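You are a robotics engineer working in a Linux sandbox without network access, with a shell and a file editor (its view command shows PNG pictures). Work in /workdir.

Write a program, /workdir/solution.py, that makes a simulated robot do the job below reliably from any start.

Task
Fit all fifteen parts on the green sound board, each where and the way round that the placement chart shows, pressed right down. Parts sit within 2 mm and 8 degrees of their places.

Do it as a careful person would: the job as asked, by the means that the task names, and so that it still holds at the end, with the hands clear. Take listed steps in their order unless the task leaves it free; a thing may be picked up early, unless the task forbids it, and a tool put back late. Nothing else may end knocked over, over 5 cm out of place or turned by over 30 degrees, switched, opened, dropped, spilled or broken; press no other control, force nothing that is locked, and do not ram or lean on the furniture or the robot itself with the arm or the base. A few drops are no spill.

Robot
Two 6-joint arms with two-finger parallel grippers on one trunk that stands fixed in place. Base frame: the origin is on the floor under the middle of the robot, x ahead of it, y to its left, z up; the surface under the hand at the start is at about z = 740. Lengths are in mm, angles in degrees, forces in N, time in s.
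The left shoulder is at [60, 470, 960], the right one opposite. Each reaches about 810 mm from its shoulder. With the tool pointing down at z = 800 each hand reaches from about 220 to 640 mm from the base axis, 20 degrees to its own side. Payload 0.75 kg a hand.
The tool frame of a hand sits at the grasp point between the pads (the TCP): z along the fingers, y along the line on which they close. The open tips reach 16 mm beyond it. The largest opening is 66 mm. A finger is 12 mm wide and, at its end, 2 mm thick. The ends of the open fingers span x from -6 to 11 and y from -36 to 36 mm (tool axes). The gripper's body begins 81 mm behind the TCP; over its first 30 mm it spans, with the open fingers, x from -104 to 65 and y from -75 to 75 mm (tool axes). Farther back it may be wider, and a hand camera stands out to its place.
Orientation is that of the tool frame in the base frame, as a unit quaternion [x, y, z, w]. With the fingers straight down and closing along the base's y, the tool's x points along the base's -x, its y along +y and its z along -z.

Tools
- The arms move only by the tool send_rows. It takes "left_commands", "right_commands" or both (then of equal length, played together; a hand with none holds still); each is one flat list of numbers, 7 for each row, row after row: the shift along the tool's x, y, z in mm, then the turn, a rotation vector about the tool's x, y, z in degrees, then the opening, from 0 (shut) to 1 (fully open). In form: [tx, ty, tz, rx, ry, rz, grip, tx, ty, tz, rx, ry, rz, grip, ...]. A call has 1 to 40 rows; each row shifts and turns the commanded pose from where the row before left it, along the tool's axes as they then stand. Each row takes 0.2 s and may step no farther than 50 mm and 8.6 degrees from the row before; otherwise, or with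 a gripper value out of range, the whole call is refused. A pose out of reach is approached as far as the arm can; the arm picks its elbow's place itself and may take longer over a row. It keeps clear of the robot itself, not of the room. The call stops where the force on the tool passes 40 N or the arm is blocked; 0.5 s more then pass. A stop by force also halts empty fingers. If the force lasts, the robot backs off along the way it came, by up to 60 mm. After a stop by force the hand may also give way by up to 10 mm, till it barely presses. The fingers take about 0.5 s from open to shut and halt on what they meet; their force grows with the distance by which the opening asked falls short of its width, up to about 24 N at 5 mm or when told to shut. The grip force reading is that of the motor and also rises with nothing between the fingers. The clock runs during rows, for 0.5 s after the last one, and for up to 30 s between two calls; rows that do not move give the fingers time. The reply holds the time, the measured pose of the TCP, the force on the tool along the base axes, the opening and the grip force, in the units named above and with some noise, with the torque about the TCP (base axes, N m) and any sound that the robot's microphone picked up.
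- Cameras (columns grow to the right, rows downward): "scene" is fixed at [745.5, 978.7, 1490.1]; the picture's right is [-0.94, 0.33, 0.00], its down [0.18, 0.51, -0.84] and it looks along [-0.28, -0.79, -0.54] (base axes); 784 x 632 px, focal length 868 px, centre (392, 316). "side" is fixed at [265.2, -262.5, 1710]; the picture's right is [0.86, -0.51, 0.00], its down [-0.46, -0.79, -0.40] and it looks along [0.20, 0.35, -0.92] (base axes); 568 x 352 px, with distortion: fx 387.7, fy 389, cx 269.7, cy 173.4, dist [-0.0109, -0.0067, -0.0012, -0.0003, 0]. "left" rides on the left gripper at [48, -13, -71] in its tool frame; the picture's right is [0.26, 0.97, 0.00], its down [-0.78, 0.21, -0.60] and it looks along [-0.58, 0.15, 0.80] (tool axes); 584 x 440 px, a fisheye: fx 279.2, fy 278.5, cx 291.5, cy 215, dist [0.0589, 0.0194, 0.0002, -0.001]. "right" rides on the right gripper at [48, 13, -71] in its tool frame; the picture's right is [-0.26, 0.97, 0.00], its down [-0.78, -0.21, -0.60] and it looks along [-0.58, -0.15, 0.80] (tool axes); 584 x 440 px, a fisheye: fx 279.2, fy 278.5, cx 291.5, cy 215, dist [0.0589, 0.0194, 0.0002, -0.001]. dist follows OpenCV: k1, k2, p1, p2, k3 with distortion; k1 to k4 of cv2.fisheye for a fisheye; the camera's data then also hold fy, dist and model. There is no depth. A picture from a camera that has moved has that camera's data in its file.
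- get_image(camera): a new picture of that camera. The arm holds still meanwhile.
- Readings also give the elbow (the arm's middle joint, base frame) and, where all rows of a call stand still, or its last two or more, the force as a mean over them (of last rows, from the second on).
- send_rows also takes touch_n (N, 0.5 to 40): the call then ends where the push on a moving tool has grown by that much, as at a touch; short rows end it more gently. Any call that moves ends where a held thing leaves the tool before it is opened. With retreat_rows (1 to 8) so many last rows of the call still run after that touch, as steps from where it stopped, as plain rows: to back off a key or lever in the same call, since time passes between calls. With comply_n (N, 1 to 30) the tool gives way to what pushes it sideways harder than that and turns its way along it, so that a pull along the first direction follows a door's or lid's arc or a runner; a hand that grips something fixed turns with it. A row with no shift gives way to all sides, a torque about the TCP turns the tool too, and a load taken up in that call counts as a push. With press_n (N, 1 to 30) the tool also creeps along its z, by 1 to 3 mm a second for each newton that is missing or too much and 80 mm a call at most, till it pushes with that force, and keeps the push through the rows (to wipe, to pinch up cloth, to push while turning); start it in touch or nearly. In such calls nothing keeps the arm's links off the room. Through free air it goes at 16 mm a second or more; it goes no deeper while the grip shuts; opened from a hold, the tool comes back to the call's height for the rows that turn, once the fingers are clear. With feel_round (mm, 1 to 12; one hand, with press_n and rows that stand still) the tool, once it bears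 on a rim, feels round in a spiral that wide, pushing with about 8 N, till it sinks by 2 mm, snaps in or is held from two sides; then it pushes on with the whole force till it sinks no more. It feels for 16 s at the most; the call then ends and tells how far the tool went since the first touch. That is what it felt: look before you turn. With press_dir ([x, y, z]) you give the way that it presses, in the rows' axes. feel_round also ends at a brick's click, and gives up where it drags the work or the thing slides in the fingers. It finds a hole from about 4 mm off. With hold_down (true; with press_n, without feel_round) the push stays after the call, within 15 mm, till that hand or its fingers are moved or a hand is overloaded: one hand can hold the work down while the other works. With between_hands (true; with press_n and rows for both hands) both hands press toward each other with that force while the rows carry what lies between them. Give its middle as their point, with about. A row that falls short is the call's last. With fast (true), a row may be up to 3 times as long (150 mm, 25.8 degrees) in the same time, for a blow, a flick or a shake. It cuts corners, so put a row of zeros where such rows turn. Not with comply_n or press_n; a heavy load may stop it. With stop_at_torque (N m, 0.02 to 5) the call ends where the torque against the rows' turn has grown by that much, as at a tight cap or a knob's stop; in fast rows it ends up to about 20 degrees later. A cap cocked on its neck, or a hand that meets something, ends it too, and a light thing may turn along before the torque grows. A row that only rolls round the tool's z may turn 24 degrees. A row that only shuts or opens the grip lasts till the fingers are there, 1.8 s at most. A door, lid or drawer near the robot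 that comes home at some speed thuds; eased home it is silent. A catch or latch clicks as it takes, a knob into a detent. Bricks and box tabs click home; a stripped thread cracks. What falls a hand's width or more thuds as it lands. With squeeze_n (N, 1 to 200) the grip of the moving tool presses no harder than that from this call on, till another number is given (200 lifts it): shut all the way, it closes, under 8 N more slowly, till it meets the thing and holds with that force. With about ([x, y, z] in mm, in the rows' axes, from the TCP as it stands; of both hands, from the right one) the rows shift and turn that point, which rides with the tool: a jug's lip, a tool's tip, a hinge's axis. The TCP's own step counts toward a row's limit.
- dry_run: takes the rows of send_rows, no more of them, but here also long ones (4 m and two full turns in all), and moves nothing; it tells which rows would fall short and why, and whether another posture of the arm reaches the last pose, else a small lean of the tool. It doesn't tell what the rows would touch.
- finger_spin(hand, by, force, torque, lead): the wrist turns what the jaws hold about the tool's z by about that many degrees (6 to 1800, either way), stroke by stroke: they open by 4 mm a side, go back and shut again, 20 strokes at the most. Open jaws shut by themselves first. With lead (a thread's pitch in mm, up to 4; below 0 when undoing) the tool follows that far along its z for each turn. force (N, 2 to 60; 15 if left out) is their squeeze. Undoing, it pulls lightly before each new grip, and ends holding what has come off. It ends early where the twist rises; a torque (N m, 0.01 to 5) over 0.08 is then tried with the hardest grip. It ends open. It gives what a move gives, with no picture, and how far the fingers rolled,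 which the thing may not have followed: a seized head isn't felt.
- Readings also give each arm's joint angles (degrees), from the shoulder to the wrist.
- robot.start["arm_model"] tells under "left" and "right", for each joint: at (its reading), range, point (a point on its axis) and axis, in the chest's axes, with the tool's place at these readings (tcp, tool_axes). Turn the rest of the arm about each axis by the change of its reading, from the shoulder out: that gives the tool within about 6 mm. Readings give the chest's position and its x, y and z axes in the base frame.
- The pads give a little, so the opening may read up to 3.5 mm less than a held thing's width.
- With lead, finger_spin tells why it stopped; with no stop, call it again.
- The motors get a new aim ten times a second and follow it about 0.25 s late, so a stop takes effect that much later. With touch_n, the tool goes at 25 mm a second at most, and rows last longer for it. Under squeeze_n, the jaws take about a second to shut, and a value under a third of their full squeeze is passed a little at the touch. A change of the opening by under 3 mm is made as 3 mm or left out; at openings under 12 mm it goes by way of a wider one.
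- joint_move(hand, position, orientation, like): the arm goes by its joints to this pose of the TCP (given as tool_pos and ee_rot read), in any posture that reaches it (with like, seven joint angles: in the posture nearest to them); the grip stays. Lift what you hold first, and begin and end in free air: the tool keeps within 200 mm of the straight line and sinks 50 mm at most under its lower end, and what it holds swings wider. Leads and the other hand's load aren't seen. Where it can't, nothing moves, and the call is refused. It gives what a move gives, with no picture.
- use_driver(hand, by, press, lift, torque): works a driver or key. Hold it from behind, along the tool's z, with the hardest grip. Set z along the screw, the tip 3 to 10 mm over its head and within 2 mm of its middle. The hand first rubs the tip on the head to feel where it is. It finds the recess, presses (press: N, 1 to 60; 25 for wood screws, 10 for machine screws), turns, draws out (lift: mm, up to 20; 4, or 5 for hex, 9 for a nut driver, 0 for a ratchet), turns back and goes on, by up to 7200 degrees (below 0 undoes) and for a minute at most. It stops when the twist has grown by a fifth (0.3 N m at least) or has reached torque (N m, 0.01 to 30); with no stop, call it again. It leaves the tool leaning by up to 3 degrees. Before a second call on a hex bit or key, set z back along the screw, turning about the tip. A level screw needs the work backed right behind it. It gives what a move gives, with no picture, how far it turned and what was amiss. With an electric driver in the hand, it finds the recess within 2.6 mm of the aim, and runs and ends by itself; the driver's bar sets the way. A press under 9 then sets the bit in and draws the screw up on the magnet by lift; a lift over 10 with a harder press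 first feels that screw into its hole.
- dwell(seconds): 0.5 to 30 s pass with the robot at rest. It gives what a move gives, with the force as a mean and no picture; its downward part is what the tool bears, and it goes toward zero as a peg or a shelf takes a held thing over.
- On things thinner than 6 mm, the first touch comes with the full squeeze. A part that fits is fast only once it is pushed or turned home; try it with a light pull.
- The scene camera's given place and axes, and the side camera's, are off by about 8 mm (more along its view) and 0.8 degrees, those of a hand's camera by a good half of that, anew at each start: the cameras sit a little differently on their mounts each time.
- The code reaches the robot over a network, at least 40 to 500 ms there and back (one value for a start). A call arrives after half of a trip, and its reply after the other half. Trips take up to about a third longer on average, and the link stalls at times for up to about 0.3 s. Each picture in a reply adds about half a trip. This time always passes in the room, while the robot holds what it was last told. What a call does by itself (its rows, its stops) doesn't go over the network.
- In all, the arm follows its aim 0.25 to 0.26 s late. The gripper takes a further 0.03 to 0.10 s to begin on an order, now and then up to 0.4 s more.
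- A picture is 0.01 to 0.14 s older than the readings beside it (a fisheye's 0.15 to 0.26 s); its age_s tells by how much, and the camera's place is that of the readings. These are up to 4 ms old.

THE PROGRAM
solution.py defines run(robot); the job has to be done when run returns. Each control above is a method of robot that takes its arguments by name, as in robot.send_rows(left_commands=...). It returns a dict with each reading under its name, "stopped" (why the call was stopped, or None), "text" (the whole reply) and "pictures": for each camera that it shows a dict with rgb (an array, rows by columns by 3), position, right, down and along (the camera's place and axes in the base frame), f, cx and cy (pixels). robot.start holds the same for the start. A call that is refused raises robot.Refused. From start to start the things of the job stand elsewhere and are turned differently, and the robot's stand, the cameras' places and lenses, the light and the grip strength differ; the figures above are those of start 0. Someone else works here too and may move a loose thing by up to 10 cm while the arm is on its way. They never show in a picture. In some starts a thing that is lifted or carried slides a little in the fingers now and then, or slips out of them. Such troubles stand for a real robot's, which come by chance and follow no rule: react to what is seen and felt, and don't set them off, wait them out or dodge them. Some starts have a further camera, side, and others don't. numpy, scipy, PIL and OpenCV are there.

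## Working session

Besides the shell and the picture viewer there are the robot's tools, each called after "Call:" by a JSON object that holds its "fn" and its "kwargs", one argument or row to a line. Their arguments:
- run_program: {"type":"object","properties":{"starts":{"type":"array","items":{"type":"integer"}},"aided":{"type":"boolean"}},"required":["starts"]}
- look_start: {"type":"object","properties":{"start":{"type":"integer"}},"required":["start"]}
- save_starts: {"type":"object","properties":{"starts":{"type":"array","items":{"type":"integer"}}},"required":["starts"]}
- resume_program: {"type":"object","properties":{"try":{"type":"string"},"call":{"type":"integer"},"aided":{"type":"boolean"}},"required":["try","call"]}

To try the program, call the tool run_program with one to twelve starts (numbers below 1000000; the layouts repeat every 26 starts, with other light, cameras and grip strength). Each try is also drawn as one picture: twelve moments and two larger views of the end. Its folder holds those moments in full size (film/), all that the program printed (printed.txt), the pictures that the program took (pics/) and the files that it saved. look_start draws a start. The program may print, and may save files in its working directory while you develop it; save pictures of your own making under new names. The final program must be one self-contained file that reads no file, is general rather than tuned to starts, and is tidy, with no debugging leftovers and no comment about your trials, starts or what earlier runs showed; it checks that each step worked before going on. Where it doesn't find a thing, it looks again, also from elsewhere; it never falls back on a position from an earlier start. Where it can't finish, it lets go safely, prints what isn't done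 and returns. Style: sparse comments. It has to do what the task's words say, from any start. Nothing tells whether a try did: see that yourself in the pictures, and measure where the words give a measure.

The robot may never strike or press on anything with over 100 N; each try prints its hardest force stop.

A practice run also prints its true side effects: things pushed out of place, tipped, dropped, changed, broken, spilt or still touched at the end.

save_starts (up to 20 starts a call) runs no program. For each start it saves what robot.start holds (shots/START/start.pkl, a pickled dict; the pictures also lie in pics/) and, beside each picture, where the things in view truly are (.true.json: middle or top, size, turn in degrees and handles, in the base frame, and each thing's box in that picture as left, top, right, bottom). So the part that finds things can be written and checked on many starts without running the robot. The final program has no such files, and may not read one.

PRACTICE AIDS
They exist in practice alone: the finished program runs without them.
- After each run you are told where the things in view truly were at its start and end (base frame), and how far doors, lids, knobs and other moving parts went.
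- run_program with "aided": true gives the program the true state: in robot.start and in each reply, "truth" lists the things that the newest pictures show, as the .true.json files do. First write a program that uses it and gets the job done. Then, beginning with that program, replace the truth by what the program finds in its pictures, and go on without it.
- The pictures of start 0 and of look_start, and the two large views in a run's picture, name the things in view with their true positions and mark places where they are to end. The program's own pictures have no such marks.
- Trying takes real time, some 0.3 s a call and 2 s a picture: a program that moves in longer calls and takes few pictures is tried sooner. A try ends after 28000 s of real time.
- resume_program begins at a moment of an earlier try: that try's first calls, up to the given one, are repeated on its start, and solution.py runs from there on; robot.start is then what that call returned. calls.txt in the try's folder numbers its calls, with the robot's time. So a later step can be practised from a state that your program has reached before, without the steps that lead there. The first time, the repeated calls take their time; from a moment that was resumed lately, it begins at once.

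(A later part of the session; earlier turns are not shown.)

```bash
cd /workdir && cat src/h_arm.py src/i_plan.py; cat dev.py xlog.py
```

```text
# ---------------------------------------------------------------- an arm

class Setback(Exception):
    """A step did not work; the arm is where the step left it."""


class Arm:
    """Moves by joint angles, allowing for the joints' sag, play and give."""

    PLAY = np.array([.125, .85, .32, .1, .19, .13])
    SAG = np.array([0, -.45, .1, 0, 0, 0])
    STIFFNESS = np.array([43, 265, 227, 30, 37, 10.0])
    REST = np.array([0, -10, 100, 0, 85, 0.0])

    def __init__(self, robot, hand):
        self.robot, self.hand, self.cal = robot, hand, Calibration(hand)
        self.opening, self.snapped, self.held = WIDEST, False, None
        self.read(robot.start)
        self.aim, self.slack = self.q.copy(), np.zeros(6)
        camera = fk(hand, self.q) @ nominal_mount(hand)
        self.camera_bias = np.array(robot.start["pictures"][hand]["position"]) - camera[:3, 3]

    def read(self, reply):
        h = self.hand
        T = frame(reply[h + "_tool_pos"], Rotation.from_quat(reply[h + "_ee_rot"]).as_matrix())
        self.q = self.cal.polish(np.array(reply[h + "_joint angles"])[[0, 1, 3, 4, 5, 6]], T)
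        self.width = reply[h + "_width"]
        self.snapped |= "snap" in reply.get("text", "")

    @property
    def pose(self):
        return self.cal.tool(self.q)

    @property
    def parked(self):
        return abs(self.q - self.REST).max() < 8

    def rows_to(self, aim, pace):
        count = int(abs(aim - self.aim).max() / 12) + 1
        while True:
            poses = [fk(self.hand, q) for q in np.linspace(self.aim, aim, count + 1)]
            steps = [inverse(a) @ b for a, b in zip(poses, poses[1:])]
            rows = [np.r_[s[:3, 3], turn_of(s[:3, :3]), self.opening / WIDEST] for s in steps]
            excess = max(max(norm(r[:3]) / pace, norm(r[3:6]) / 8.5) for r in rows)
            if excess <= 1:
                return rows
            count = int(count * excess) + 1

    def send(self, aims, pace=48, rest=0):
        rows = []
        for aim in aims:
            rows += self.rows_to(aim, pace)
            self.aim = aim
        rows += [np.r_[np.zeros(6), self.opening / WIDEST]] * rest
        for i in range(0, len(rows), 40):
            reply = self.robot.send_rows(**{self.hand + "_commands": np.ravel(rows[i:i + 40]).round(5).tolist()})
            self.read(reply)
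            if reply["stopped"]:
                self.aim, self.slack = self.q.copy(), np.zeros(6)
                raise Setback(f"the {self.hand} arm stopped: {reply['stopped']}")

    def grip(self, opening):
        self.opening = min(opening, WIDEST)
        self.send([], rest=3)

    def follow(self, path, pace=48, rest=3):
        """Go through these joint angles, each joint led by as much as it trails now."""
        if leeway(np.array(path)).min() < -2:
            raise Setback(f"out of the {self.hand} arm's reach")
        aims, last, lead = [], self.q, self.aim - self.q - self.slack
        for q in path:
            self.slack = np.where(abs(q - last) > .1, np.sign(q - last) * self.PLAY, self.slack)
            aims.append(q + lead + self.slack)
            last = q
        self.send(aims, pace, rest)
        if abs(self.q - last).max() < 2.5:
            self.aim = self.q + self.SAG + self.slack

    def straight(self, T, pace=12, rest=3):
        start = self.pose
        way = gap(T, start)
        shares = np.linspace(0, 1, int(norm(way[:3]) / 12) + 2)[1:]
        self.follow([self.cal.joints(nudged(start, way * share)) for share in shares], pace, rest)

    def glide(self, shift):
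        """A small shift, ordered as a pure translation that also takes up the joints' play."""
        per_mm = np.linalg.solve(jacobian(self.hand, self.aim), np.eye(6)[:, :3])
        effect = self.cal.base[:3, :3] @ jacobian(self.hand, self.q + self.cal.zeros)[:3]
        order = np.zeros(3)
        for _ in range(150):
            wound = self.slack + per_mm @ order
            miss = shift - effect @ (wound - np.clip(wound, -.9 * self.PLAY, .9 * self.PLAY)
                                     - self.slack + np.clip(self.slack, -.9 * self.PLAY, .9 * self.PLAY))
            if norm(miss) < .12:
                break
            order += .5 * miss
        aim = ik(self.hand, shifted(fk(self.hand, self.aim), order))
        if np.isnan(aim).any():
            raise Setback(f"out of the {self.hand} arm's reach")
        self.slack = np.clip(self.slack + aim - self.aim, -self.PLAY, self.PLAY)
        self.send([aim], rest=2)

    def lower(self, point, target):
        """Bring a point of the tool down on the target in ever smaller steps; the height left when it stalls."""
        lost, waits = 0, 0
        out = (target - shoulder(self.hand)) * [1, 1, 0]
        out /= norm(out)
        for _ in range(20):
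            miss = target - apply(self.pose, point)
            if miss[2] > -.45 or lost > 4:
                break
            drop, side = max(-.42 * miss[2], .9), .65 * miss * [1, 1, 0] + .08 * out
            if miss[2] > -3.2 and norm(miss[:2]) > .6 and waits < 5:
                drop, waits = 0, waits + 1
            # The shoulder has much play, so a step inward must also sink for it not to reverse.
            drop = min(max(drop, -1.7 * side @ out), -miss[2])
            self.glide(side + out * max(-side @ out - drop / 1.7, 0) - drop * Z)
            lost = max(lost + drop - (target - apply(self.pose, point))[2] + miss[2], 0)
        return (apply(self.pose, point) - target)[2]

    def push(self, point, target, forces, enough=lambda force, depths: False):
        """Push down with each force in turn, the point kept over the target, till a snap is heard; how deep it got."""
        start, lead, aside, depths = self.pose, self.aim - self.q, np.zeros(3), []
        self.snapped = False
        for force in forces:
            here = apply(self.pose, point)
            aside += .5 * (target - here) * [1, 1, 0]
            aside /= max(norm(aside) / 2.5, 1)
            q = self.cal.joints(shifted(start, np.r_[target[:2], here[2]] + aside - apply(start, point)))
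            if np.isnan(q).any():
                break
            give = np.degrees(np.degrees(jacobian(self.hand, q)[2]) / 1000 * -force / self.STIFFNESS)
            self.send([np.minimum(q + lead + give, HIGH + 1)], rest=2)
            depths.append((target - apply(self.pose, point))[2])
            if self.snapped or enough(force, depths):
                break
        self.send([self.q + lead], rest=1)
        return max(depths, default=0)

    def look(self):
        view = View(self.robot.get_image(camera=self.hand)["pictures"][self.hand])
        read = shifted(view.T, -self.camera_bias) @ inverse(nominal_mount(self.hand))
        self.q = self.cal.polish(self.q, read)
        view.T, view.free = self.pose @ self.cal.mount, clear_pixels(view, self.cal.mount, self.width)
        return view


# ---------------------------------------------------------------- planning

TIP = np.array([2, 0, 16.0])
HOVER = 45.0
REGRASP = 2.0
PLATFORM = (175, 835)


def gripper_points():
    """Points on the shut gripper, how they move with the opening, and the room that each wants beneath it."""
    points, depths = [], [-75, -48, -20, 0, 16]
    for z in (16, 13, 10, 6, 2, -3, -8, -14, -20, -27, -34, -41, -48, -57, -66, -75):
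        low, high, inner, outer = (np.interp(z, depths, row) for row in (
            [-31, -29, -19, -11, -3.5], [29, 28, 16, 11.5, 7.5], [6, 5, 3, 1, 0], [26, 26, 19, 9, 1.5]))
        ring = [(x, outer) for x in np.linspace(low, high, int((high - low) / 7) + 2)]
        ring += [(x, y) for x in (low, high) for y in np.linspace(inner, outer, int(outer / 8) + 2)[:-1]]
        points += [(x, side * y, z, side / 2) for x, y in ring for side in (-1, 1)]
    for xs, ys, zs in (((-21, 21), np.linspace(-77, 77, 14), (-102, -74)), ((43, 65), (-26, -13, 0, 13, 26), (-95, -72)),
                       ((-104, -80, -60), (-24, -12, 0, 12, 24), (-95,)), ((-116,), (-24, -12, 0, 12, 24), (-105, -143)),
                       ((-45, 45), (-30, -10, 10, 30), (-130, -165, -200))):
        points += [(x, y, z, 0) for x, y, z in itertools.product(xs, ys, zs)]
    points = np.array(points, np.float32)
    return points[:, :3], points[:, 3:] * Y.astype(np.float32), np.interp(points[:, 2], [-60, 10], [5, 1])


class Space:
    """Tells where a gripper has room, coming from straight above."""

    POINTS, SPREAD, BENEATH = gripper_points()
    # Spare opening, room to the sides, and the cost of making do with them.
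    FITS = ((7, 4, 0), (5, 2, .35), (3.5, 1, 1))

    def __init__(self, heights):
        self.heights, self.grown = heights, {}

    def over(self, points, side):
        if side not in self.grown:
            self.grown[side] = cv2.dilate(self.heights, disc(side))
        return points[..., 2] - np.where(points[..., 0] < PLATFORM[0], PLATFORM[1], self.grown[side][cells(points)])

    def room(self, poses, openings, side):
        """The least height of each gripper over what lies within side of it."""
        poses, openings = poses.astype(np.float32), np.broadcast_to(openings, len(poses)).astype(np.float32)
        least = np.empty(len(poses))
        for i in range(0, len(poses), 500):
            T, opening = poses[i:i + 500], openings[i:i + 500, None, None]
            points = (self.POINTS + opening * self.SPREAD) @ T[:, :3, :3].swapaxes(1, 2) + T[:, None, :3, 3]
            least[i:i + 500] = (self.over(points, side) - self.BENEATH).min(1)
        return least

    def costs(self, arms, poses, widths, pushing=False, grace=0):
        """For each arm and pose the cost of gripping or letting go there, and for each pose the opening."""
        keys = np.round(np.c_[poses[:, :3, 1:3].reshape(-1, 6) * 40, poses[:, :3, 3] * 2, widths] + .123)
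        _, first, back = np.unique(keys @ np.sqrt(np.arange(2, 12) + np.pi), return_index=True, return_inverse=True)
        poses, widths, raised = poses[first], widths[first], poses[first]
        raised[:, 2, 3] += HOVER
        qs = np.array([[arm.cal.joints(T) for T in (poses, raised)] for arm in arms])
        free = np.array([arm.cal.leeway(q).min(0) for arm, q in zip(arms, qs)])
        # A push needs shoulder travel in hand.
        strain = np.maximum(1 - free / 12, 0) ** 2 * 1.3 + pushing * np.fmax(qs[:, 0, :, 1] - HIGH[1] + 3, 0)
        tight, openings = np.full(len(poses), np.inf), np.zeros(len(poses))
        reached = free > .8 - grace
        left = np.flatnonzero(reached.any(0) & (poses[:, 2, 2] < -.5 + grace / 8))
        for spare, side, cost in self.FITS:
            opening = np.maximum(widths[left] + spare, 12.5)
            fits = self.room(poses[left], opening, side) >= -grace
            tight[left[fits]], openings[left[fits]] = cost, opening[fits]
            left = left[~fits]
        return (np.where(reached, strain, np.inf) + tight)[:, back], openings[back]

    def open_spots(self, middle):
        """Free places on the mat, near the given one, to set a part down."""
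        points = grid(290, 500, -420, 320, 10, TABLE)
        clear = cv2.distanceTransform((self.heights < TABLE + 1).astype(np.uint8), cv2.DIST_L2, 5)[cells(points)]
        merit = np.where(clear > 32, np.minimum(clear, 75) - .16 * norm(points - middle, axis=-1), -np.inf)
        spots = []
        while len(spots) < 5 and merit.max() > -np.inf:
            spots.append(points[np.unravel_index(merit.argmax(), merit.shape)])
            merit[norm(points - spots[-1], axis=-1) < 55] = -np.inf
        return spots


@functools.lru_cache(16)
def grasps(kind, offset):
    """Tool frames in the part's frame, and for each the width held, a cost, and its azimuth."""
    shape, found = PARTS[kind], []
    tall = shape.high[2]
    for azimuth in range(offset, 360, 15 if kind in ROUND else 90):
        up, width = lying(kind, azimuth)[2], np.ptp(shape.hull @ rz(azimuth)[:, 1])
        table = (up, (shape.hull @ up).min() + 1.35)
        for lean, camera_up in itertools.product((22, 30, 38, 45, 52, 60, 72, 90, 110, 128, 135, 142), (0, 1)):
            R = leaning(azimuth, lean, camera_up)
            usual = max(tall / 2 + 3 * R[2, 2], 5.5)
            for height in [usual] + [tall - 9] * int(lean < 65 and tall - 9 > usual + 2):
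                def deepest(normal, floor):
                    return (height * normal[2] - 5.5 * abs(normal @ R[:, 0]) - floor) / max(-normal @ R[:, 2], .01)
                standing = min(6, deepest(Z, 2) if lean < 90 else deepest(-Z, 1.35 - tall))
                depths = [min(standing, deepest(*table))]
                for depth in depths + [standing] * int(standing > depths[0] + 1.5):
                    cost = .08 * max(3 - depth, 0) + .02 * (height - usual) + .25 * (lean < 60 and not camera_up)
                    if depth > -3.6:
                        found.append((frame(height * Z + depth * R[:, 2] - R @ TIP, R), width, cost, azimuth))
    return [np.array(column) for column in zip(*found)]


def loose_grasps(part):
    """Like grasps, but askew, end to end or tilted: good only for moving a lying part into the open."""
    hull, middle = part.hull, apply(part.T, Z * part.shape.high[2] / 2)
    round_, found = part.kind in ROUND, []
    for skew, lean, camera_up in itertools.product(range(0, 360, 15), (0, 14, 28, 40, 50), (0, 1)):
        azimuth, off = heading(part.T[:3, 2]) + skew, abs(wrap(2 * skew)) / 2
        if round_ and 30 < off < 75:
            continue
        for tilt in (0, -12, 12, -24, 24) if round_ and off <= 15 else (0, -10, 10):
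            R = turn(tilt * rz(azimuth)[:, 0]) @ leaning(azimuth, lean, camera_up)
            across = (hull - middle) @ R[:, 1]
            width, centre = np.ptp(across), middle + R[:, 1] * (across.max() + across.min()) / 2
            droop = 5.5 * abs(R[2, 0]) + (width / 2 + 4) * abs(R[2, 1])
            deep = min((centre[2] - droop - hull[:, 2].min() - 1.35) / -R[2, 2], 5)
            shallow = 1 if round_ or off > 45 else (centre[2] - 5.5 * abs(R[2, 0]) - hull[:, 2].max() + 7) / -R[2, 2]
            for depth, shift in itertools.product({deep, min(deep, shallow, 1)}, (0, -4, 4, 8)[:3 + (np.ptp(hull @ rz(azimuth)[:, 0]) > 27)]):
                if depth > (-.5 if round_ and off < 45 else -9):
                    tip = centre + depth * R[:, 2] + shift * rz(azimuth)[:, 0]
                    cost = min(off, 90 - off) / 25 + .6 * (off > 45) + abs(tilt) / (50 if round_ else 14)
                    found.append((inverse(part.T) @ frame(tip - R @ TIP, R), width,
                                  cost + abs(shift) / 8 + .08 * max(3 - depth, 0)))
    return [np.array(column) for column in zip(*found)]


Step = collections.namedtuple("Step", "cost arm grasp opening goal release last")


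class Route:
    """The cheapest way to seat a part, with stops on the mat to take it anew where needed."""

    def __init__(self, arms, space, part, seat, failed=()):
        self.arms, self.space, self.part, self.failed = arms, space, part, failed
        roll = int(heading(-part.T[2, :3]) + 360.5) % 15 if part.kind in ROUND else 0
< truncated lines 288-332 >
...elf.azimuths)] + [rx(180)] * (kind != "voice module")
        rests = np.array([resting(kind, R, 0 * Z).T for R in rests])
        tools = rests[:, None] @ frames
        rest, grasp = np.nonzero((tools[..., 2, 2] < -.55) & (abs(tools[..., 2, 1]) < .02))
        poses = np.array([[frame(spot, rz(yaw)) for yaw in range(0, 360, 15)] for spot in self.spots])[:, :, None] @ rests
        tools = poses[:, :, rest] @ frames[grasp]
        hold = self.space.costs(arms, tools.reshape(-1, 4, 4), np.tile(self.widths[grasp], len(self.spots) * 24))[0]
        hold = hold.reshape(len(arms), *tools.shape[:3])
        onward = np.min([self.space.costs(arms, T @ frames, self.widths, True)[0] for T in self.seats], 0)
        for _ in range(3):
            taken = (hold + self.fees[grasp] + onward[:, None, None, grasp]).min(0)
            values = np.stack([taken[..., rest == r].min(-1, initial=np.inf) for r in range(len(rests))], -1)
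            # A part seldom lands just as meant, so its neighbours in yaw count too.
            values = .7 * values + .15 * sum(np.minimum(np.roll(values, k, 1), values + 2) for k in (-1, 1))
            values += .03 * np.arange(len(self.spots))[:, None, None]
            np.minimum.at(onward.T, grasp, (hold + values[..., rest] + REGRASP).min((1, 2)).T)
        return poses, values
import pickle,time,sys,glob,json,os
for _f in sorted(glob.glob('/workdir/src/[a-y]_*.py')): exec(compile(open(_f).read(),_f,'exec'))
np.set_printoptions(precision=2,suppress=True,linewidth=200)
def loadview(f):
    d=json.load(open(f[:-4]+'.json'));d['rgb']=cv2.imread(f)[...,::-1].copy();return View(d)
def save(im,f='/tmp/m.png'): cv2.imwrite(f,np.ascontiguousarray(np.clip(im,0,255).astype(np.uint8)[...,::-1]))
def tile(ims,cols):
    h=max(i.shape[0] for i in ims);w=max(i.shape[1] for i in ims)
    ims=[np.pad(i,((0,h-i.shape[0]),(0,w-i.shape[1]),(0,0))) for i in ims]
    while len(ims)%cols: ims.append(ims[0]*0)
    return np.vstack([np.hstack(ims[i:i+cols]) for i in range(0,len(ims),cols)])
def truths(s):
    th={}
    for f in sorted(glob.glob(f'/workdir/shots/{s}/pics/*.true.json')):
        for t in json.load(open(f))['things']: th[(t['name'],tuple(t['centre']))]=t
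    return list(th.values())
def calview(s,h,d):
    x,bias=pickle.load(open('/workdir/calx.pkl','rb'))[s,h];C=Calibration(h);C.set(x);v=View(d)
    q=ik(h,shifted(v.T,-bias)@inverse(nominal_mount(h)))
    if q is None:return None
    return v.at(C.tool(q)@C.mount)
def zoom(v,p,r=24,n=260,up=Z):
    d=np.array(p,float)-v.T[:3,3];d/=norm(d);a=np.cross(d,up);a/=norm(a);b=np.cross(d,a)
    g=np.linspace(-r,r,n);P=np.array(p)+g[None,:,None]*a+g[:,None,None]*b
    uv=v.project(P).astype(np.float32);return cv2.remap(v.rgb,uv[...,0],uv[...,1],cv2.INTER_CUBIC)
BOARDS={s:(522,-20) for s in range(26)}
for _s in (1,4,6,7,11,17,19,20,24):BOARDS[_s]=(522,-120)
BOARDS.update({5:(572,-70),9:(572,-120),14:(572,-20),22:(522,-220)})
KIND={'amplifier module':'amplifier','audio transformer':'transformer','buzzer':'buzzer','choke coil':'choke','film capacitor':'film cap','large capacitor':'large cap','power jack':'jack','relay':'relay','small capacitor':'small cap','terminal block':'terminal','voice module':'voice module','volume control':'volume'}
def plot(series,w=260,h=260,title=''):
    im=np.full((h,w,3),255,np.uint8);al=np.vstack([np.c_[x,y] for x,y in series]);lo,hi=al.min(0),al.max(0);hi=hi+1e-9
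    cols=[(200,0,0),(0,140,0),(0,0,220),(200,120,0),(150,0,150),(0,150,150),(0,0,0)]
    for k,(x,y) in enumerate(series):
        p=((np.c_[x,y]-lo)/(hi-lo)*[w-20,-(h-40)]+[10,h-20]).astype(np.int32)
        cv2.polylines(im,[p],False,cols[k%7],1,cv2.LINE_AA)
        for a in p: cv2.circle(im,tuple(map(int,a)),2,cols[k%7],-1)
    cv2.putText(im,f'{title} x {lo[0]:.2f}..{hi[0]:.2f} y {lo[1]:.2f}..{hi[1]:.2f}',(2,12),0,.35,(0,0,0),1);return im
def loadlog(p):
    L=pickle.load(open(f'/workdir/runs/{p}/log.pkl','rb'));out=[]
    for tag,d in L['views']:
        v=View.__new__(View);v.__dict__.update(d);out.append((tag,v))
    return L,out
def overlay(view,thing,things=(),n=200,r=None,others=()):
    r=r or thing.shape.radius+2;p=thing.centre
    d=p-view.T[:3,3];d/=norm(d);a=np.cross(d,[.02,0,1]);a/=norm(a);b=np.cross(d,a)
    g=np.linspace(-r,r,n);P=p+g[None,:,None]*a+g[:,None,None]*b
    uv=view.project(P).astype(np.float32);im=cv2.remap(view.rgb,uv[...,0],uv[...,1],cv2.INTER_CUBIC)
    im=(np.clip(im*view.gains*1.1,0,255)/255)**.8*255
    for t,col in [(thing,(255,0,255))]+[(o,(255,255,0)) for o in others]:
        f=t.shape.cast(t.T,view.T[:3,3],P-view.T[:3,3])[1]
        e=(f!=np.roll(f,1,0))|(f!=np.roll(f,1,1));e&=(np.indices(f.shape).sum(0)%4<2);im[e]=col
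    return im.astype(np.uint8)
def rest_pose(shape,R,p,z=TABLE):
    c=np.vstack([np.array(list(itertools.product(*zip(q['low'],q['high'])))) for q in shape.pieces])@R.T
    m=R@shape.middle;return frame([p[0]-m[0],p[1]-m[1],z-c[:,2].min()],R)

def prep(s):
    L,V=loadlog(f'020_start{s}')
    for tag,v in V:
        v.slack=.6
        if tag=='fixed': continue
        C=Calibration(v.hand);C.set(L['cal'][v.hand][0]);v.free=np.pad(np.ones(np.subtract(v.rgb.shape[:2],8),np.uint8),4);v.free=clear_pixels(v,C.mount,v.width)
    off=L['board'][:3,3]-np.r_[BOARDS[s],754]
    L['parts']=[(KIND[t['name']],np.array(t['centre'])+off,t) for t in L['truth'] if t['name'] in KIND]
    return L,V
SHAPES=dict(PARTS,holder=HOLDER,pad=PAD,unknown=LUMP)
def th(p): return p and Thing(p[0],SHAPES[p[0]],p[1])
class Log:
    def __init__(s,run):
        s.dir=f'/workdir/runs/{run}';s.L=pickle.load(open(s.dir+'/log.pkl','rb'));s.V={d['n']:d for d in s.L['views']};s.E=s.L['events']
        s.files=sorted(glob.glob(s.dir+'/pics/*.png'),key=lambda f:int(os.path.basename(f).split('_')[0]))[-len(s.V):];s.files=dict(zip(s.V,s.files))
        s.start=int(run.split('start')[1].split('_')[0]);s.board=list(s.L['states'].values())[0]['board'] if s.L['states'] else None
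    def view(s,n):
        d=s.V[n];v=loadview(s.files[n]);v.T=d['T'];v.free=clear_pixels(v,inverse(d['tools'][d['hand']])@v.T,d['width']);return v
    def things(s,n): return [th(p) for p in s.V[n]['things']]
    def shot(s,n,hand,slack):
        d=s.V[n];back=inverse(d['tools'][hand]);v=s.view(n);v=v.at(back@v.T);v.slack,v.drift=(.02,v.drift) if d['hand']==hand else (.3,1.5*back[:3,:3])
        return v,[Thing('hand',gripper(d['widths'][hand]+1),np.eye(4))]+[t.at(back@t.T) for t in s.things(n)]
    def truth(s,n,kind):
        off=s.board[:3,3]-np.r_[BOARDS[s.start%26],754]
        return [(np.array(t['centre'])+off,t) for t in s.V[n]['truth'] if KIND.get(t['name'])==kind]
    def holds(s):
        for e in s.E:
            if e['what']=='hold':
                ns=[n for n in s.V if n<=e['n']][-e['shots']:];hand=[h for h,p in s.V[ns[-1]]['held'].items() if p][0];yield e,ns,hand


# ---- development wrapper
import pickle, time, traceback, os
class Stop(BaseException): pass
LOG = dict(views=[], events=[], states={}, moves=[])
CFG = dict(steps=99, setbacks=8, restore=None, minutes=100)
ST = dict(n=0, t=0, truth=[], t0=time.time(), job=None, steps=0, setbacks=0, pictures=None)
np.set_printoptions(precision=1, suppress=True, linewidth=200)
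_print = print
def say(*a):
    with open('log.txt', 'a') as f: _print(f"[{ST['n']} {(time.time() - ST['t0']) / 60:.0f}m]", *a, file=f)
def print(*a): say('!!', *a)
def plain(t): return t and (t.kind, t.T.copy())
def ev(kind, **k): LOG['events'].append(dict(k, what=kind, n=ST['n'], t=ST['t']))
class Spy:
    def __init__(s, r): s.r, s.start, s.Refused = r, r.start, r.Refused
    def send_rows(s, **k):
        ST['n'] += 1; r = s.r.send_rows(**k); ST['t'] = r['time_s']; h = list(k)[0][:-9]
        LOG['moves'].append((ST['n'], h, r['time_s'], r[h + '_tool_pos'], r[h + '_contact_force'], r[h + '_width'], r['stopped'], [l for l in r['text'].split('\n') if 'heard' in l]))
        if 'heard' in r['text'] and 'snap' not in r['text']: say('heard', LOG['moves'][-1][-1])
        return r
    def get_image(s, **k):
        ST['n'] += 1; r = s.r.get_image(**k); ST['truth'] = r.get('truth', []); return r
def wrap_(cls, name, after=None, before=None):
    f = getattr(cls, name) if cls else globals()[name]
    def g(*a, **k):
        if before: before(*a, **k)
        r = f(*a, **k)
        if after: after(r, *a, **k)
        return r
    setattr(cls, name, g) if cls else globals().__setitem__(name, g)
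def face(t):
    u = t.T[2, :3]; return f'tilt {np.degrees(np.arccos(np.clip(u[2], -1, 1))):.0f} roll {heading(-u):.0f} yaw {heading(t.T[:3, 2] if abs(u[2]) < .8 else t.T[:3, 0]):.0f}'
def state(j):
    return dict(n=ST['n'], board=j.board, marks=(j.atlas.marks, j.atlas.patterns) if not LOG['states'] else None, clutter=j.clutter[::2, ::2].astype(np.float16), order=list(j.order), surveys=j.surveys,
                lists={k: [plain(t) for t in getattr(j, k)] for k in ('fixtures', 'loose', 'unknown')}, seated={k: plain(t) for k, t in j.seated.items()},
                arms=[dict(x=a.cal.x, q=a.q, aim=a.aim, slack=a.slack, opening=a.opening, camera_bias=a.camera_bias, width=a.width) for a in j.arms])
def thing_(p): return Thing(p[0], dict(PARTS, holder=HOLDER, pad=PAD, unknown=LUMP)[p[0]], p[1])
def restore(j, S, marks):
    j.board, j.order, j.surveys = S['board'], S['order'], max(S['surveys'], 2); j.atlas = Atlas.__new__(Atlas); j.atlas.marks, j.atlas.patterns = marks
    j.clutter = S['clutter'].astype(np.float32).repeat(2, 0).repeat(2, 1)[:-1, :-1]
    for k, l in S['lists'].items(): setattr(j, k, [thing_(p) for p in l])
    j.seated = {k: thing_(p) for k, p in S['seated'].items()}
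    for a, d in zip(j.arms, S['arms']): d = dict(d); a.cal.set(d.pop('x')); a.__dict__.update(d)
def on_look(v, arm):
    LOG['views'].append(dict(n=ST['n'], hand=arm.hand, T=v.T, q=arm.q.copy(), width=arm.width, truth=ST['truth'], tools={a.hand: a.pose for a in ST['job'].arms},
                             widths={a.hand: a.width for a in ST['job'].arms}, held={a.hand: plain(a.held) for a in ST['job'].arms}, things=[plain(t) for t in ST['job'].things()]))
wrap_(Arm, 'look', on_look)
wrap_(Bench, '__init__', before=lambda s, r: ST.update(job=s))
wrap_(Bench, 'calibrate', lambda r, s, arm, *a: say('cal', arm.hand, len(r[1]), len(arm.cal.sightings), r[0][:2, 3], abs(arm.cal.misses(r[0])).max(0).round(2).tolist() if r[1] else ''))
wrap_(None, 'recognise', lambda r, *a: ST.update(rec=(int(r[1]), int(r[2]), r[3].kind, len(a[2]))))
wrap_(None, 'match', lambda r, *a: ST.setdefault('m', []).append(round(float(r), 1)))
def on_inspect(r, s, place, kinds):
    ev('inspect', place=place, part=plain(r))
    if not r or ST['steps'] or ST['rec'][1] < 600 and r.kind not in ROUND & EITHER_WAY: say('inspect', (place - s.board[:3, 3]).round(), r and (r.kind, face(r)), ST.get('rec'), ST.get('m', [])[-3:])
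wrap_(Bench, 'inspect', on_inspect, lambda *a: ST.update(rec=None))
wrap_(Bench, 'survey', lambda r, s: say('survey', dict(s.missing()), len(s.fixtures), [(t.centre - s.board[:3, 3])[:2].round().tolist() for t in s.unknown]))
def on_step(s, name, step, part):
    if ST['steps'] >= CFG['steps'] or time.time() - ST['t0'] > 60 * CFG['minutes']: raise Stop
    ST['steps'] += 1; LOG['states'][ST['n']] = state(s); T = part.T @ step.grasp
    ev('step', name=name, part=plain(part), grasp=step.grasp, goal=step.goal, hand=step.arm.hand, last=step.last, opening=step.opening, release=step.release)
    say(name, 'FIT' if step.last else 'via', step.arm.hand, f'cost {step.cost:.1f} lean {np.degrees(np.arccos(-T[2, 2])):.0f} open {step.opening:.0f} at', (part.centre - s.board[:3, 3]).round(), face(part))
wrap_(Job, 'carry_out', before=on_step)
wrap_(Job, 'pick', lambda r, s, part, step: (ev('picked', origin=r, part=plain(part), held=plain(step.arm.held), width=step.arm.width), CFG.get('verbose') and say(' picked', 'width', step.arm.width, round(np.ptp(step.arm.held.hull[:, 1]), 1), 'off', gap(r, part.T @ step.grasp))))
def on_hold(r, held, shots):
    ev('hold', before=plain(held), after=plain(r), shots=len(shots)); d = np.r_[r.centre - held.centre, gap(r.T, held.T)[3:]]
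    if CFG.get('verbose') or abs(d[:3]).max() > 2 or abs(d[3:]).max() > 6: say(' show', d)
wrap_(None, 'fit_held', on_hold)
wrap_(None, 'sidestep', lambda r, held, *a: (ev('hold', before=plain(held), after=plain(held.at(shifted(held.T, r))), shots=1), (CFG.get('verbose') or norm(r) > 1.3) and say(' own', r)))
wrap_(Job, 'confirm', lambda r, s, part, step: (ev('confirm', ok=r, before=ST['was'], after=plain(part)), (CFG.get('verbose') or not r) and say(' confirm', r, gap(part.T, ST['was'][1]), ST['m'][0])), lambda s, part, step: ST.update(was=plain(part), m=[]))
wrap_(Atlas, 'correct', lambda r, s, v: (ev('atlas', before=v.T, after=r.T), CFG.get('verbose') and say(' atlas', gap(r.T, v.T))))
def on_lower(r, arm, point, target):
    ev('lower', left=r, miss=apply(arm.pose, point) - target)
    if r > .8 or CFG.get('verbose') or norm((apply(arm.pose, point) - target)[:2]) > 1: say(' lower', apply(arm.pose, point) - target)
wrap_(Arm, 'lower', on_lower)
_push = Arm.push
def push_(arm, point, target, forces, enough=lambda f, d: False):
    out = []
    def spy(f, d): out.append((apply(arm.pose, point) - target).round(1).tolist()); return enough(f, d)
    q2 = arm.q[1]; r = _push(arm, point, target, forces, spy); ev('push', out=out, snapped=arm.snapped)
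    say(' push', 'SNAP' if arm.snapped else 'no', ' '.join(f'{-o[2]:.1f}' for o in out), f'> {r:.1f} xy', out and out[-1][:2], f'q2 {q2:.0f}'); return r
Arm.push = push_
wrap_(Job, 'standing', lambda r, s, name, views: (ev('standing', name=name, height=r), (r is None or abs(r) > .6) and say(' standing', name, r and round(r, 1))))
def on_recover(s):
    ST['setbacks'] += 1
    if ST['setbacks'] > CFG['setbacks']: raise Stop
wrap_(Job, 'recover', before=on_recover)
_run = run
def run(robot):
    if CFG['restore']:
        S, marks = pickle.loads(CFG['restore']); ST['n'] = S['n']; robot.start.setdefault('pictures', {})
        for h in SIDE: robot.start['pictures'].setdefault(h, dict(position=[0, 0, 0]))
        survey, regret = Bench.survey, Job.regret
        Bench.find_board = lambda s: restore(s, S, marks)
        Job.regret = lambda s, n: 0
    if CFG.get('first'): Job.regret = lambda s, n: 99 * any(p.kind == SLOTS[n][0] != 'voice module' and p.T[2, 2] > .9 for p in s.loose) + (9 * (len(CFG['first']) - CFG['first'].index(n)) if n in CFG['first'] else 0)
    try: _run(Spy(robot))
    except Stop: say('stopped early')
    except Exception: print(traceback.format_exc()[-900:])
    finally:
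        j = ST['job']; say('end; seated', len(j.seated)); _print('seated', len(j.seated), 'steps', ST['steps'], 'setbacks', ST['setbacks'], f"{(time.time() - ST['t0']) / 60:.0f} min")
        if j.atlas: LOG['marks'] = (j.atlas.marks, j.atlas.patterns); LOG['states'][ST['n']] = state(j); LOG['cal'] = {a.hand: a.cal.x for a in j.arms}
        pickle.dump(LOG, open('log.pkl', 'wb'))
```

```bash
cd /workdir && sed -n 138,186p src/i_plan.py; for s in 3 17; do echo == $s; grep -v -E "atlas|lower|own \[|picked|confirm True" runs/030_start$s/log.txt | cut -c1-170 | head -70; done
```

```text
    def __init__(self, arms, space, part, seat, failed=()):
        self.arms, self.space, self.part, self.failed = arms, space, part, failed
        roll = int(heading(-part.T[2, :3]) + 360.5) % 15 if part.kind in ROUND else 0
        self.frames, self.widths, self.fees, self.azimuths = grasps(part.kind, roll)
        pick, self.openings = space.costs(arms, part.T @ self.frames, self.widths)
        self.pick = pick + self.fees + 2 * abs((part.T @ self.frames)[:, 2, 1]) + self.doubt(self.frames)
        self.seats = np.array([seat] + [seat @ frame(R=rz(180))] * (part.kind in EITHER_WAY))
        self.spots = space.open_spots([370, seat[1, 3] / 3, TABLE])

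    def doubt(self, frames):
        """The cost of resembling grasps that did not work."""
        return sum(1.2 * (((self.part.T @ frames)[:, :3, :3] * T[:3, :3]).sum((1, 2)) > 2.9) for T in self.failed)

    def first_step(self):
        """None when there is no way."""
        steps = [self.cheapest(self.pick, self.frames, self.openings, self.seats, self.widths, 0, True)]
        if steps[0].cost > REGRASP and self.spots:
            poses, values = self.stops()
            steps += [self.by_way_of(poses[:, :, r], values[..., r], self.pick, self.frames, self.openings, self.widths)
                      for r in range(poses.shape[2]) if np.isfinite(values[..., r]).any()]
            if self.pick.min() > .7 and abs(self.part.T[2, 2]) < .7:
                r = (poses[0, 0, :, 2, :3] @ self.part.T[2, :3]).argmax()
                frames, widths, fees = loose_grasps(self.part)
                pick, openings = self.space.costs(self.arms, self.part.T @ frames, widths)
                pick += fees + .3 + self.doubt(frames)
                steps.append(self.by_way_of(poses[:, :, r], values[..., r], pick, frames, openings, widths, .45))
        best = min(steps, key=lambda step: step.cost)
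        return best if np.isfinite(best.cost) else None

    def cheapest(self, pick, frames, openings, goals, widths, onward, last):
        tools = goals[:, None] @ frames
        put, releases = self.space.costs(self.arms, tools.reshape(-1, 4, 4), np.tile(widths, len(goals)), last)
        total = pick[:, None] + put.reshape(-1, *tools.shape[:2]) + np.reshape(onward, (-1, 1))
        a, k, g = np.unravel_index(total.argmin(), total.shape)
        return Step(total.min(), self.arms[a], frames[g], openings[g], goals[k], releases[k * len(frames) + g], last)

    def by_way_of(self, poses, values, pick, frames, openings, widths, tilt=.02):
        tools = poses[0, 0] @ frames
        suited = np.flatnonzero(np.isfinite(pick).any(0) & (tools[:, 2, 2] < -.55) & (abs(tools[:, 2, 1]) < tilt))
        g = suited[np.argsort(pick[:, suited].min(0))[:16]]
        if not len(g):
            return Step(np.inf, *[None] * 6)
        return self.cheapest(pick[:, g], frames[g], openings[g], poses.reshape(-1, 4, 4), widths[g], values + REGRASP, False)

    def stops(self):
        """Poses on the mat by spot, yaw and rest, and what it costs to seat the part from each."""
        kind, frames, arms = self.part.kind, self.frames, self.arms
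        rests = [lying(kind, roll) for roll in np.unique(self.azimuths)] + [rx(180)] * (kind != "voice module")
        rests = np.array([resting(kind, R, 0 * Z).T for R in rests])
== 3
[20 1m] cal right 8 8 [518.6 -18.8] [0.22, 0.23, 0.28, 0.13, 0.14, 0.04]
[39 2m] cal left 8 8 [518.6 -18.8] [0.22, 0.24, 0.24, 0.08, 0.09, 0.03]
[148 14m] survey {'voice module': 1} 3 [[-23.0, -137.0], [-31.0, -159.0]]
[171 16m] inspect [281. 147.  -8.] None None [2.4, 4.0, 3.4]
[177 16m] inspect [281. 233.  -8.] None None [2.4, 4.0, 3.4]
[183 16m] inspect [257. 169.  -8.] None None [2.4, 4.0, 3.4]
[190 17m] survey {} 3 [[281.0, 147.0], [281.0, 233.0], [257.0, 169.0], [255.0, -377.0]]
[190 17m] C5 FIT right cost 0.1 lean 22 open 16 at [-43. -66.   5.] tilt 0 roll 56 yaw 12
[201 18m] !! the right arm stopped: stopped in row 5 (right hand): the force on the tool passed its limit at 40 N (the readings are from after the stop); the commanded po
[227 19m] inspect [255. 175.  -8.] None None [3.1, -0.2, 0.7]
[234 20m] inspect [  73. -211.    4.] ('voice module', 'tilt 0 roll 66 yaw -1') (13497, 13497, 'voice module', 3) [-0.1, 3.0, 1.4]
[234 20m] survey {} 3 [[255.0, 175.0]]
[234 20m] C5 FIT right cost 0.1 lean 22 open 26 at [-43. -66.   5.] tilt 0 roll 56 yaw 13
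[243 20m] !! the right arm stopped: stopped in row 1 (right hand): the force on the tool passed its limit at 40 N (the readings are from after the stop); the commanded po
[245 20m] !! the right arm stopped: stopped in row 3 (right hand): the force on the tool passed its limit at 40 N (the readings are from after the stop); the commanded po
[263 21m] survey {} 3 [[-275.0, -147.0], [-287.0, -109.0], [-253.0, -107.0], [-287.0, -65.0], [-257.0, -85.0], [-93.0, -249.0]]
[263 21m] C5 FIT right cost 0.2 lean 45 open 16 at [-43. -66.   5.] tilt 0 roll 56 yaw 12
[272 22m] inspect [-43. -66.   5.] ('film cap', 'tilt 0 roll 158 yaw 12') (20367, 1444, 'film cap', 3) [2.6, 4.9, 5.0]
[272 22m]  confirm False [0. 0. 0. 0. 0. 0.] -1.6
[272 22m] C5 FIT right cost 0.2 lean 45 open 16 at [-43. -67.   5.] tilt 0 roll 158 yaw 12
[280 23m] inspect [-43. -67.   5.] ('film cap', 'tilt 0 roll -175 yaw 12') (18481, 1616, 'film cap', 3) [3.5, 5.3, 3.6]
[280 23m]  confirm False [0. 0. 0. 0. 0. 0.] -1.7
[280 23m] C5 FIT right cost 0.2 lean 45 open 16 at [-43. -67.   5.] tilt 0 roll -175 yaw 12
[288 23m] inspect [-43. -67.   5.] ('film cap', 'tilt 0 roll -163 yaw 12') (18908, 1606, 'film cap', 3) [3.3, 5.3, 3.6]
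[288 23m]  confirm False [0. 0. 0. 0. 0. 0.] -2.2
[288 23m] C5 FIT right cost 0.2 lean 45 open 16 at [-43. -67.   5.] tilt 0 roll -163 yaw 12
[296 24m] inspect [-43. -67.   5.] ('film cap', 'tilt 0 roll 171 yaw 12') (18987, 1757, 'film cap', 3) [2.8, 5.4, 3.8]
[296 24m]  confirm False [0. 0. 0. 0. 0. 0.] -2.4
[296 24m] C5 FIT right cost 0.2 lean 45 open 16 at [-43. -67.   5.] tilt 0 roll 171 yaw 12
[304 25m] inspect [-43. -67.   5.] ('film cap', 'tilt 0 roll -176 yaw 12') (18912, 1495, 'film cap', 3) [2.5, 5.1, 3.7]
[304 25m]  confirm False [0. 0. 0. 0. 0. 0.] -2.0
[304 25m] C5 FIT right cost 0.2 lean 45 open 16 at [-43. -67.   5.] tilt 0 roll -176 yaw 12
[312 25m] inspect [-43. -67.   5.] ('film cap', 'tilt 0 roll 164 yaw 12') (22434, 2163, 'film cap', 3) [2.9, 5.2, 5.2]
[312 25m]  confirm False [0. 0. 0. 0. 0. 0.] -1.6
[312 25m] C5 FIT right cost 0.2 lean 45 open 16 at [-43. -67.   5.] tilt 0 roll 164 yaw 12
[320 26m] inspect [-43. -67.   5.] ('film cap', 'tilt 0 roll -178 yaw 12') (18522, 1579, 'film cap', 3) [3.2, 5.2, 3.6]
[320 26m]  confirm False [0. 0. 0. 0. 0. 0.] -2.1
[320 26m] U2 FIT right cost 0.0 lean 30 open 33 at [  73. -214.    8.] tilt 0 roll 66 yaw -1
[327 26m] !! the fingers did not get down round the voice module
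[352 28m] inspect [-263. -323.   -8.] None None [3.0, 5.1, 1.6]
[352 28m] survey {'voice module': 1} 3 [[-263.0, -323.0], [-299.0, -235.0]]
[352 28m] U1 via left cost 4.2 lean 23 open 31 at [-158.  109.   -7.] tilt 105 roll 180 yaw -67
[380 29m] U1 via left cost 2.1 lean 52 open 31 at [-198.  129.    3.] tilt 180 roll -90 yaw -135
[405 30m] U1 FIT left cost 0.1 lean 38 open 31 at [-161.   84.   -7.] tilt 90 roll -0 yaw 45
[421 31m]  show [-0.2 -0.2 -0.7 -0.1  1.9  0.2]
[434 32m]  push SNAP -0.2 1.6 3.3 > 6.9 xy [-0.6, 0.6] q2 58
[436 32m] J2 via left cost 6.8 lean 18 open 23 at [108. 312.  -8.] tilt 90 roll -180 yaw 177
[464 33m] J2 via left cost 4.5 lean 45 open 23 at [-161.   88.   -8.] tilt 90 roll 180 yaw 0
[485 34m] J2 via right cost 2.4 lean 45 open 23 at [-158.   89.   -2.] tilt 180 roll -90 yaw 105
[512 35m] J2 FIT left cost 0.2 lean 52 open 23 at [-158.   85.   -8.] tilt 90 roll -0 yaw 90
[535 36m]  show [-2.  -0.1 -0.7  0.9 -0.7  0.1]
[553 37m]  push SNAP -0.8 0.1 1.0 3.3 > 6.6 xy [0.1, 0.8] q2 54
[555 37m] J1 via right cost 4.5 lean 20 open 23 at [  16. -316.   -9.] tilt 90 roll 90 yaw -12
[578 38m] J1 FIT right cost 1.4 lean 38 open 23 at [-222.   71.   -9.] tilt 90 roll 90 yaw -30
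[598 39m]  show [ 1.4  0.7 -2.1 -1.1  2.2 -1.2]
[618 40m]  push no -0.4 -0.5 -0.4 -0.5 > -0.4 xy [0.4, -0.8] q2 59
[630 40m]  show [-0.9  0.4  0.3 -0.1 -0.7 -0. ]
[644 41m]  push SNAP 0.5 1.8 3.2 > 5.9 xy [0.7, -0.7] q2 60
[646 41m] C3 via left cost 2.1 lean 20 open 20 at [-90. 318.  -7.] tilt 90 roll 89 yaw -79
[671 42m] C3 FIT right cost 0.1 lean 45 open 20 at [-155.   91.   -7.] tilt 90 roll 89 yaw -150
[691 43m]  show [ 0.3  0.4 -0.6 -8.8 -0.5  7.5]
[702 44m]  show [ 5.5 -0.1  3.1  0.3 -0.5 -2. ]
[713 45m]  show [ 5.8 -0.   3.  -1.   2.2 -0.5]
[724 46m]  show [ 6.5 -0.3  3.  -0.9 -0.5 -2.9]
[735 47m]  show [ 3.7 -0.7  3.5  0.3 -0.5 -2.3]
[746 48m]  show [ 4.  -0.3  3.4 -2.1 -0.3 -0.7]
[757 50m]  show [ 5.2 -0.2  2.8 -1.6  0.  -1.5]
[768 51m]  show [ 5.6 -0.2  2.7 -1.6  0.3 -0.4]
[779 52m]  show [ 5.8 -0.1  3.4 -1.1 -0.4 -0.1]
[790 53m]  show [ 5.8 -0.   3.7 -0.7  0.3 -2.9]
== 17
[20 1m] cal right 8 8 [ 517.8 -112.9] [0.42, 0.46, 0.46, 0.07, 0.07, 0.12]
[41 2m] cal left 7 7 [ 517.8 -112.9] [0.24, 0.15, 0.18, 0.08, 0.09, 0.03]
[70 4m] inspect [-162.   49.   -8.] None (6565, 6565, 'transformer', 3) [3.4, 3.1, -4.5]
[146 13m] inspect [-80.   5.  -8.] None None [4.7, 4.6, 4.2]
[146 13m] survey {'transformer': 1, 'voice module': 1, 'buzzer': 1} 3 [[-162.0, 49.0]]
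[175 16m] inspect [-78. 517.  -8.] None None [2.9, 2.1, 3.8]
[175 16m] survey {'voice module': 1, 'buzzer': 1} 3 [[-260.0, -315.0]]
[175 16m] U1 via right cost 4.1 lean 23 open 31 at [  84. -317.   -7.] tilt 105 roll -180 yaw -25
[198 17m] U1 via right cost 2.1 lean 52 open 31 at [-178.   23.    3.] tilt 180 roll -90 yaw 135
[224 18m] U1 FIT right cost 0.1 lean 45 open 31 at [-174.   22.   -7.] tilt 90 roll -0 yaw 150
[247 20m]  show [-0.2  0.6  0.6 -0.7 -0.8 -0.2]
[265 20m]  push SNAP 1.1 1.2 1.2 1.5 1.6 1.7 3.9 > 7.4 xy [-1.1, -0.4] q2 56
[267 20m] J2 via right cost 4.5 lean 45 open 23 at [-118.  112.   -8.] tilt 90 roll 180 yaw -8
[295 21m] J2 via right cost 2.4 lean 38 open 19 at [-177.   25.   -2.] tilt 180 roll -90 yaw -165
[321 22m] J2 FIT right cost 0.2 lean 52 open 19 at [-175.   21.   -6.] tilt 90 roll 90 yaw 135
[339 23m]  show [-1.1  0.4  0.5  1.8 -0.4 -0.9]
[350 24m]  show [12.4  0.9  5.8  0.9 -0.  -1.6]
[361 25m]  show [13.1  0.9  6.6  0.6  0.  -2. ]
[372 26m]  show [12.8  0.9  7.   0.8 -0.2 -2. ]
[383 27m]  show [13.6  0.8  7.   1.   0.3 -1.2]
[394 28m]  show [12.2  0.7  6.8  1.2 -0.7 -1.6]
[405 29m]  show [12.9  0.8  6.8  0.8  0.8 -1.8]
[416 30m]  show [12.8  0.8  6.6  1.1  0.1 -1.3]
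[427 31m]  show [12.6  0.8  6.6  0.8  0.4 -1.4]
[438 32m]  show [12.4  0.9  6.6  0.6 -0.6 -2. ]
[449 33m]  show [12.8  0.9  6.5  0.7 -0.3 -1.6]
[460 34m]  show [12.4  0.8  6.8  1.   0.2 -1.9]
[471 35m]  show [12.7  0.8  6.5  1.2 -0.  -1.8]
[482 36m]  show [13.4  0.8  7.1  0.9  0.2 -1.6]
[493 37m]  show [12.6  0.9  6.3  0.6  0.  -1.9]
[504 38m]  show [12.7  0.8  6.5  1.2 -0.2 -1.7]
[508 38m] !! the pins of J2 did not find their holes: putting it back
[519 39m] J2 FIT right cost 0.5 lean 45 open 19 at [-174.   21.   -6.] tilt 90 roll 90 yaw 135
[538 40m]  show [-0.   0.2 -0.1  0.3 -0.3  0.2]
[553 40m]  push SNAP 0.4 0.5 0.7 1.4 > 6.9 xy [0.0, -0.1] q2 45
[555 40m] J1 FIT right cost 0.3 lean 52 open 23 at [-192.  -61.   -9.] tilt 90 roll 90 yaw 105
[580 42m]  show [-1.3 -0.5 -0.4  0.1 -0.7 -0.1]
[595 42m]  push SNAP 1.7 2.5 3.1 3.9 > 8.0 xy [-0.4, -0.3] q2 47
[597 42m] C3 FIT right cost 0.3 lean 45 open 20 at [-93.  55.  -7.] tilt 90 roll 91 yaw 141
[620 44m]  show [-1.2  0.2 -1.2 -8.9 -1.6  9. ]
[631 45m]  show [ 6.5 -0.1  2.8  0.3  0.8 -1. ]
[642 46m]  show [ 5.5 -0.1  2.5 -0.1 -0.2 -0.2]
[653 47m]  show [ 5.6 -0.2  3.3 -0.  -0.2  0. ]
[664 48m]  show [ 6.5  0.1  4.  -1.3  0.1 -0.4]
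[675 49m]  show [ 6.8 -0.2  3.6  0.7 -0.6 -1.1]
[686 50m]  show [ 6.4  0.2  3.1 -1.4  0.7 -0.6]
[697 51m]  show [ 6.1  0.   3.5 -0.5  0.  -0.6]
[708 52m]  show [ 7.5 -0.1  4.2  0.6  0.1 -1.1]
[719 53m]  show [ 5.9  0.2  2.9 -1.2 -0.3 -0.5]
[730 54m]  show [ 6.1 -0.   3.  -0.1  0.7 -0.5]
[741 55m]  show [ 6.   0.1  3.3 -0.6 -0.1 -0.5]
[752 56m]  show [ 6.   0.2  3.2 -1.1 -0.1 -0.6]
[763 57m]  show [ 6.5  0.   3.8 -0.7  0.2 -0.3]
[774 58m]  show [ 5.9  0.   2.5 -0.2 -0.4 -1.2]
[785 59m]  show [ 6.5  0.1  3.7 -0.2  0.4 -0.8]
[789 59m] !! the pins of C3 did not find their holes: putting it back
[802 60m] stopped early
[802 60m] end; seated 3
```

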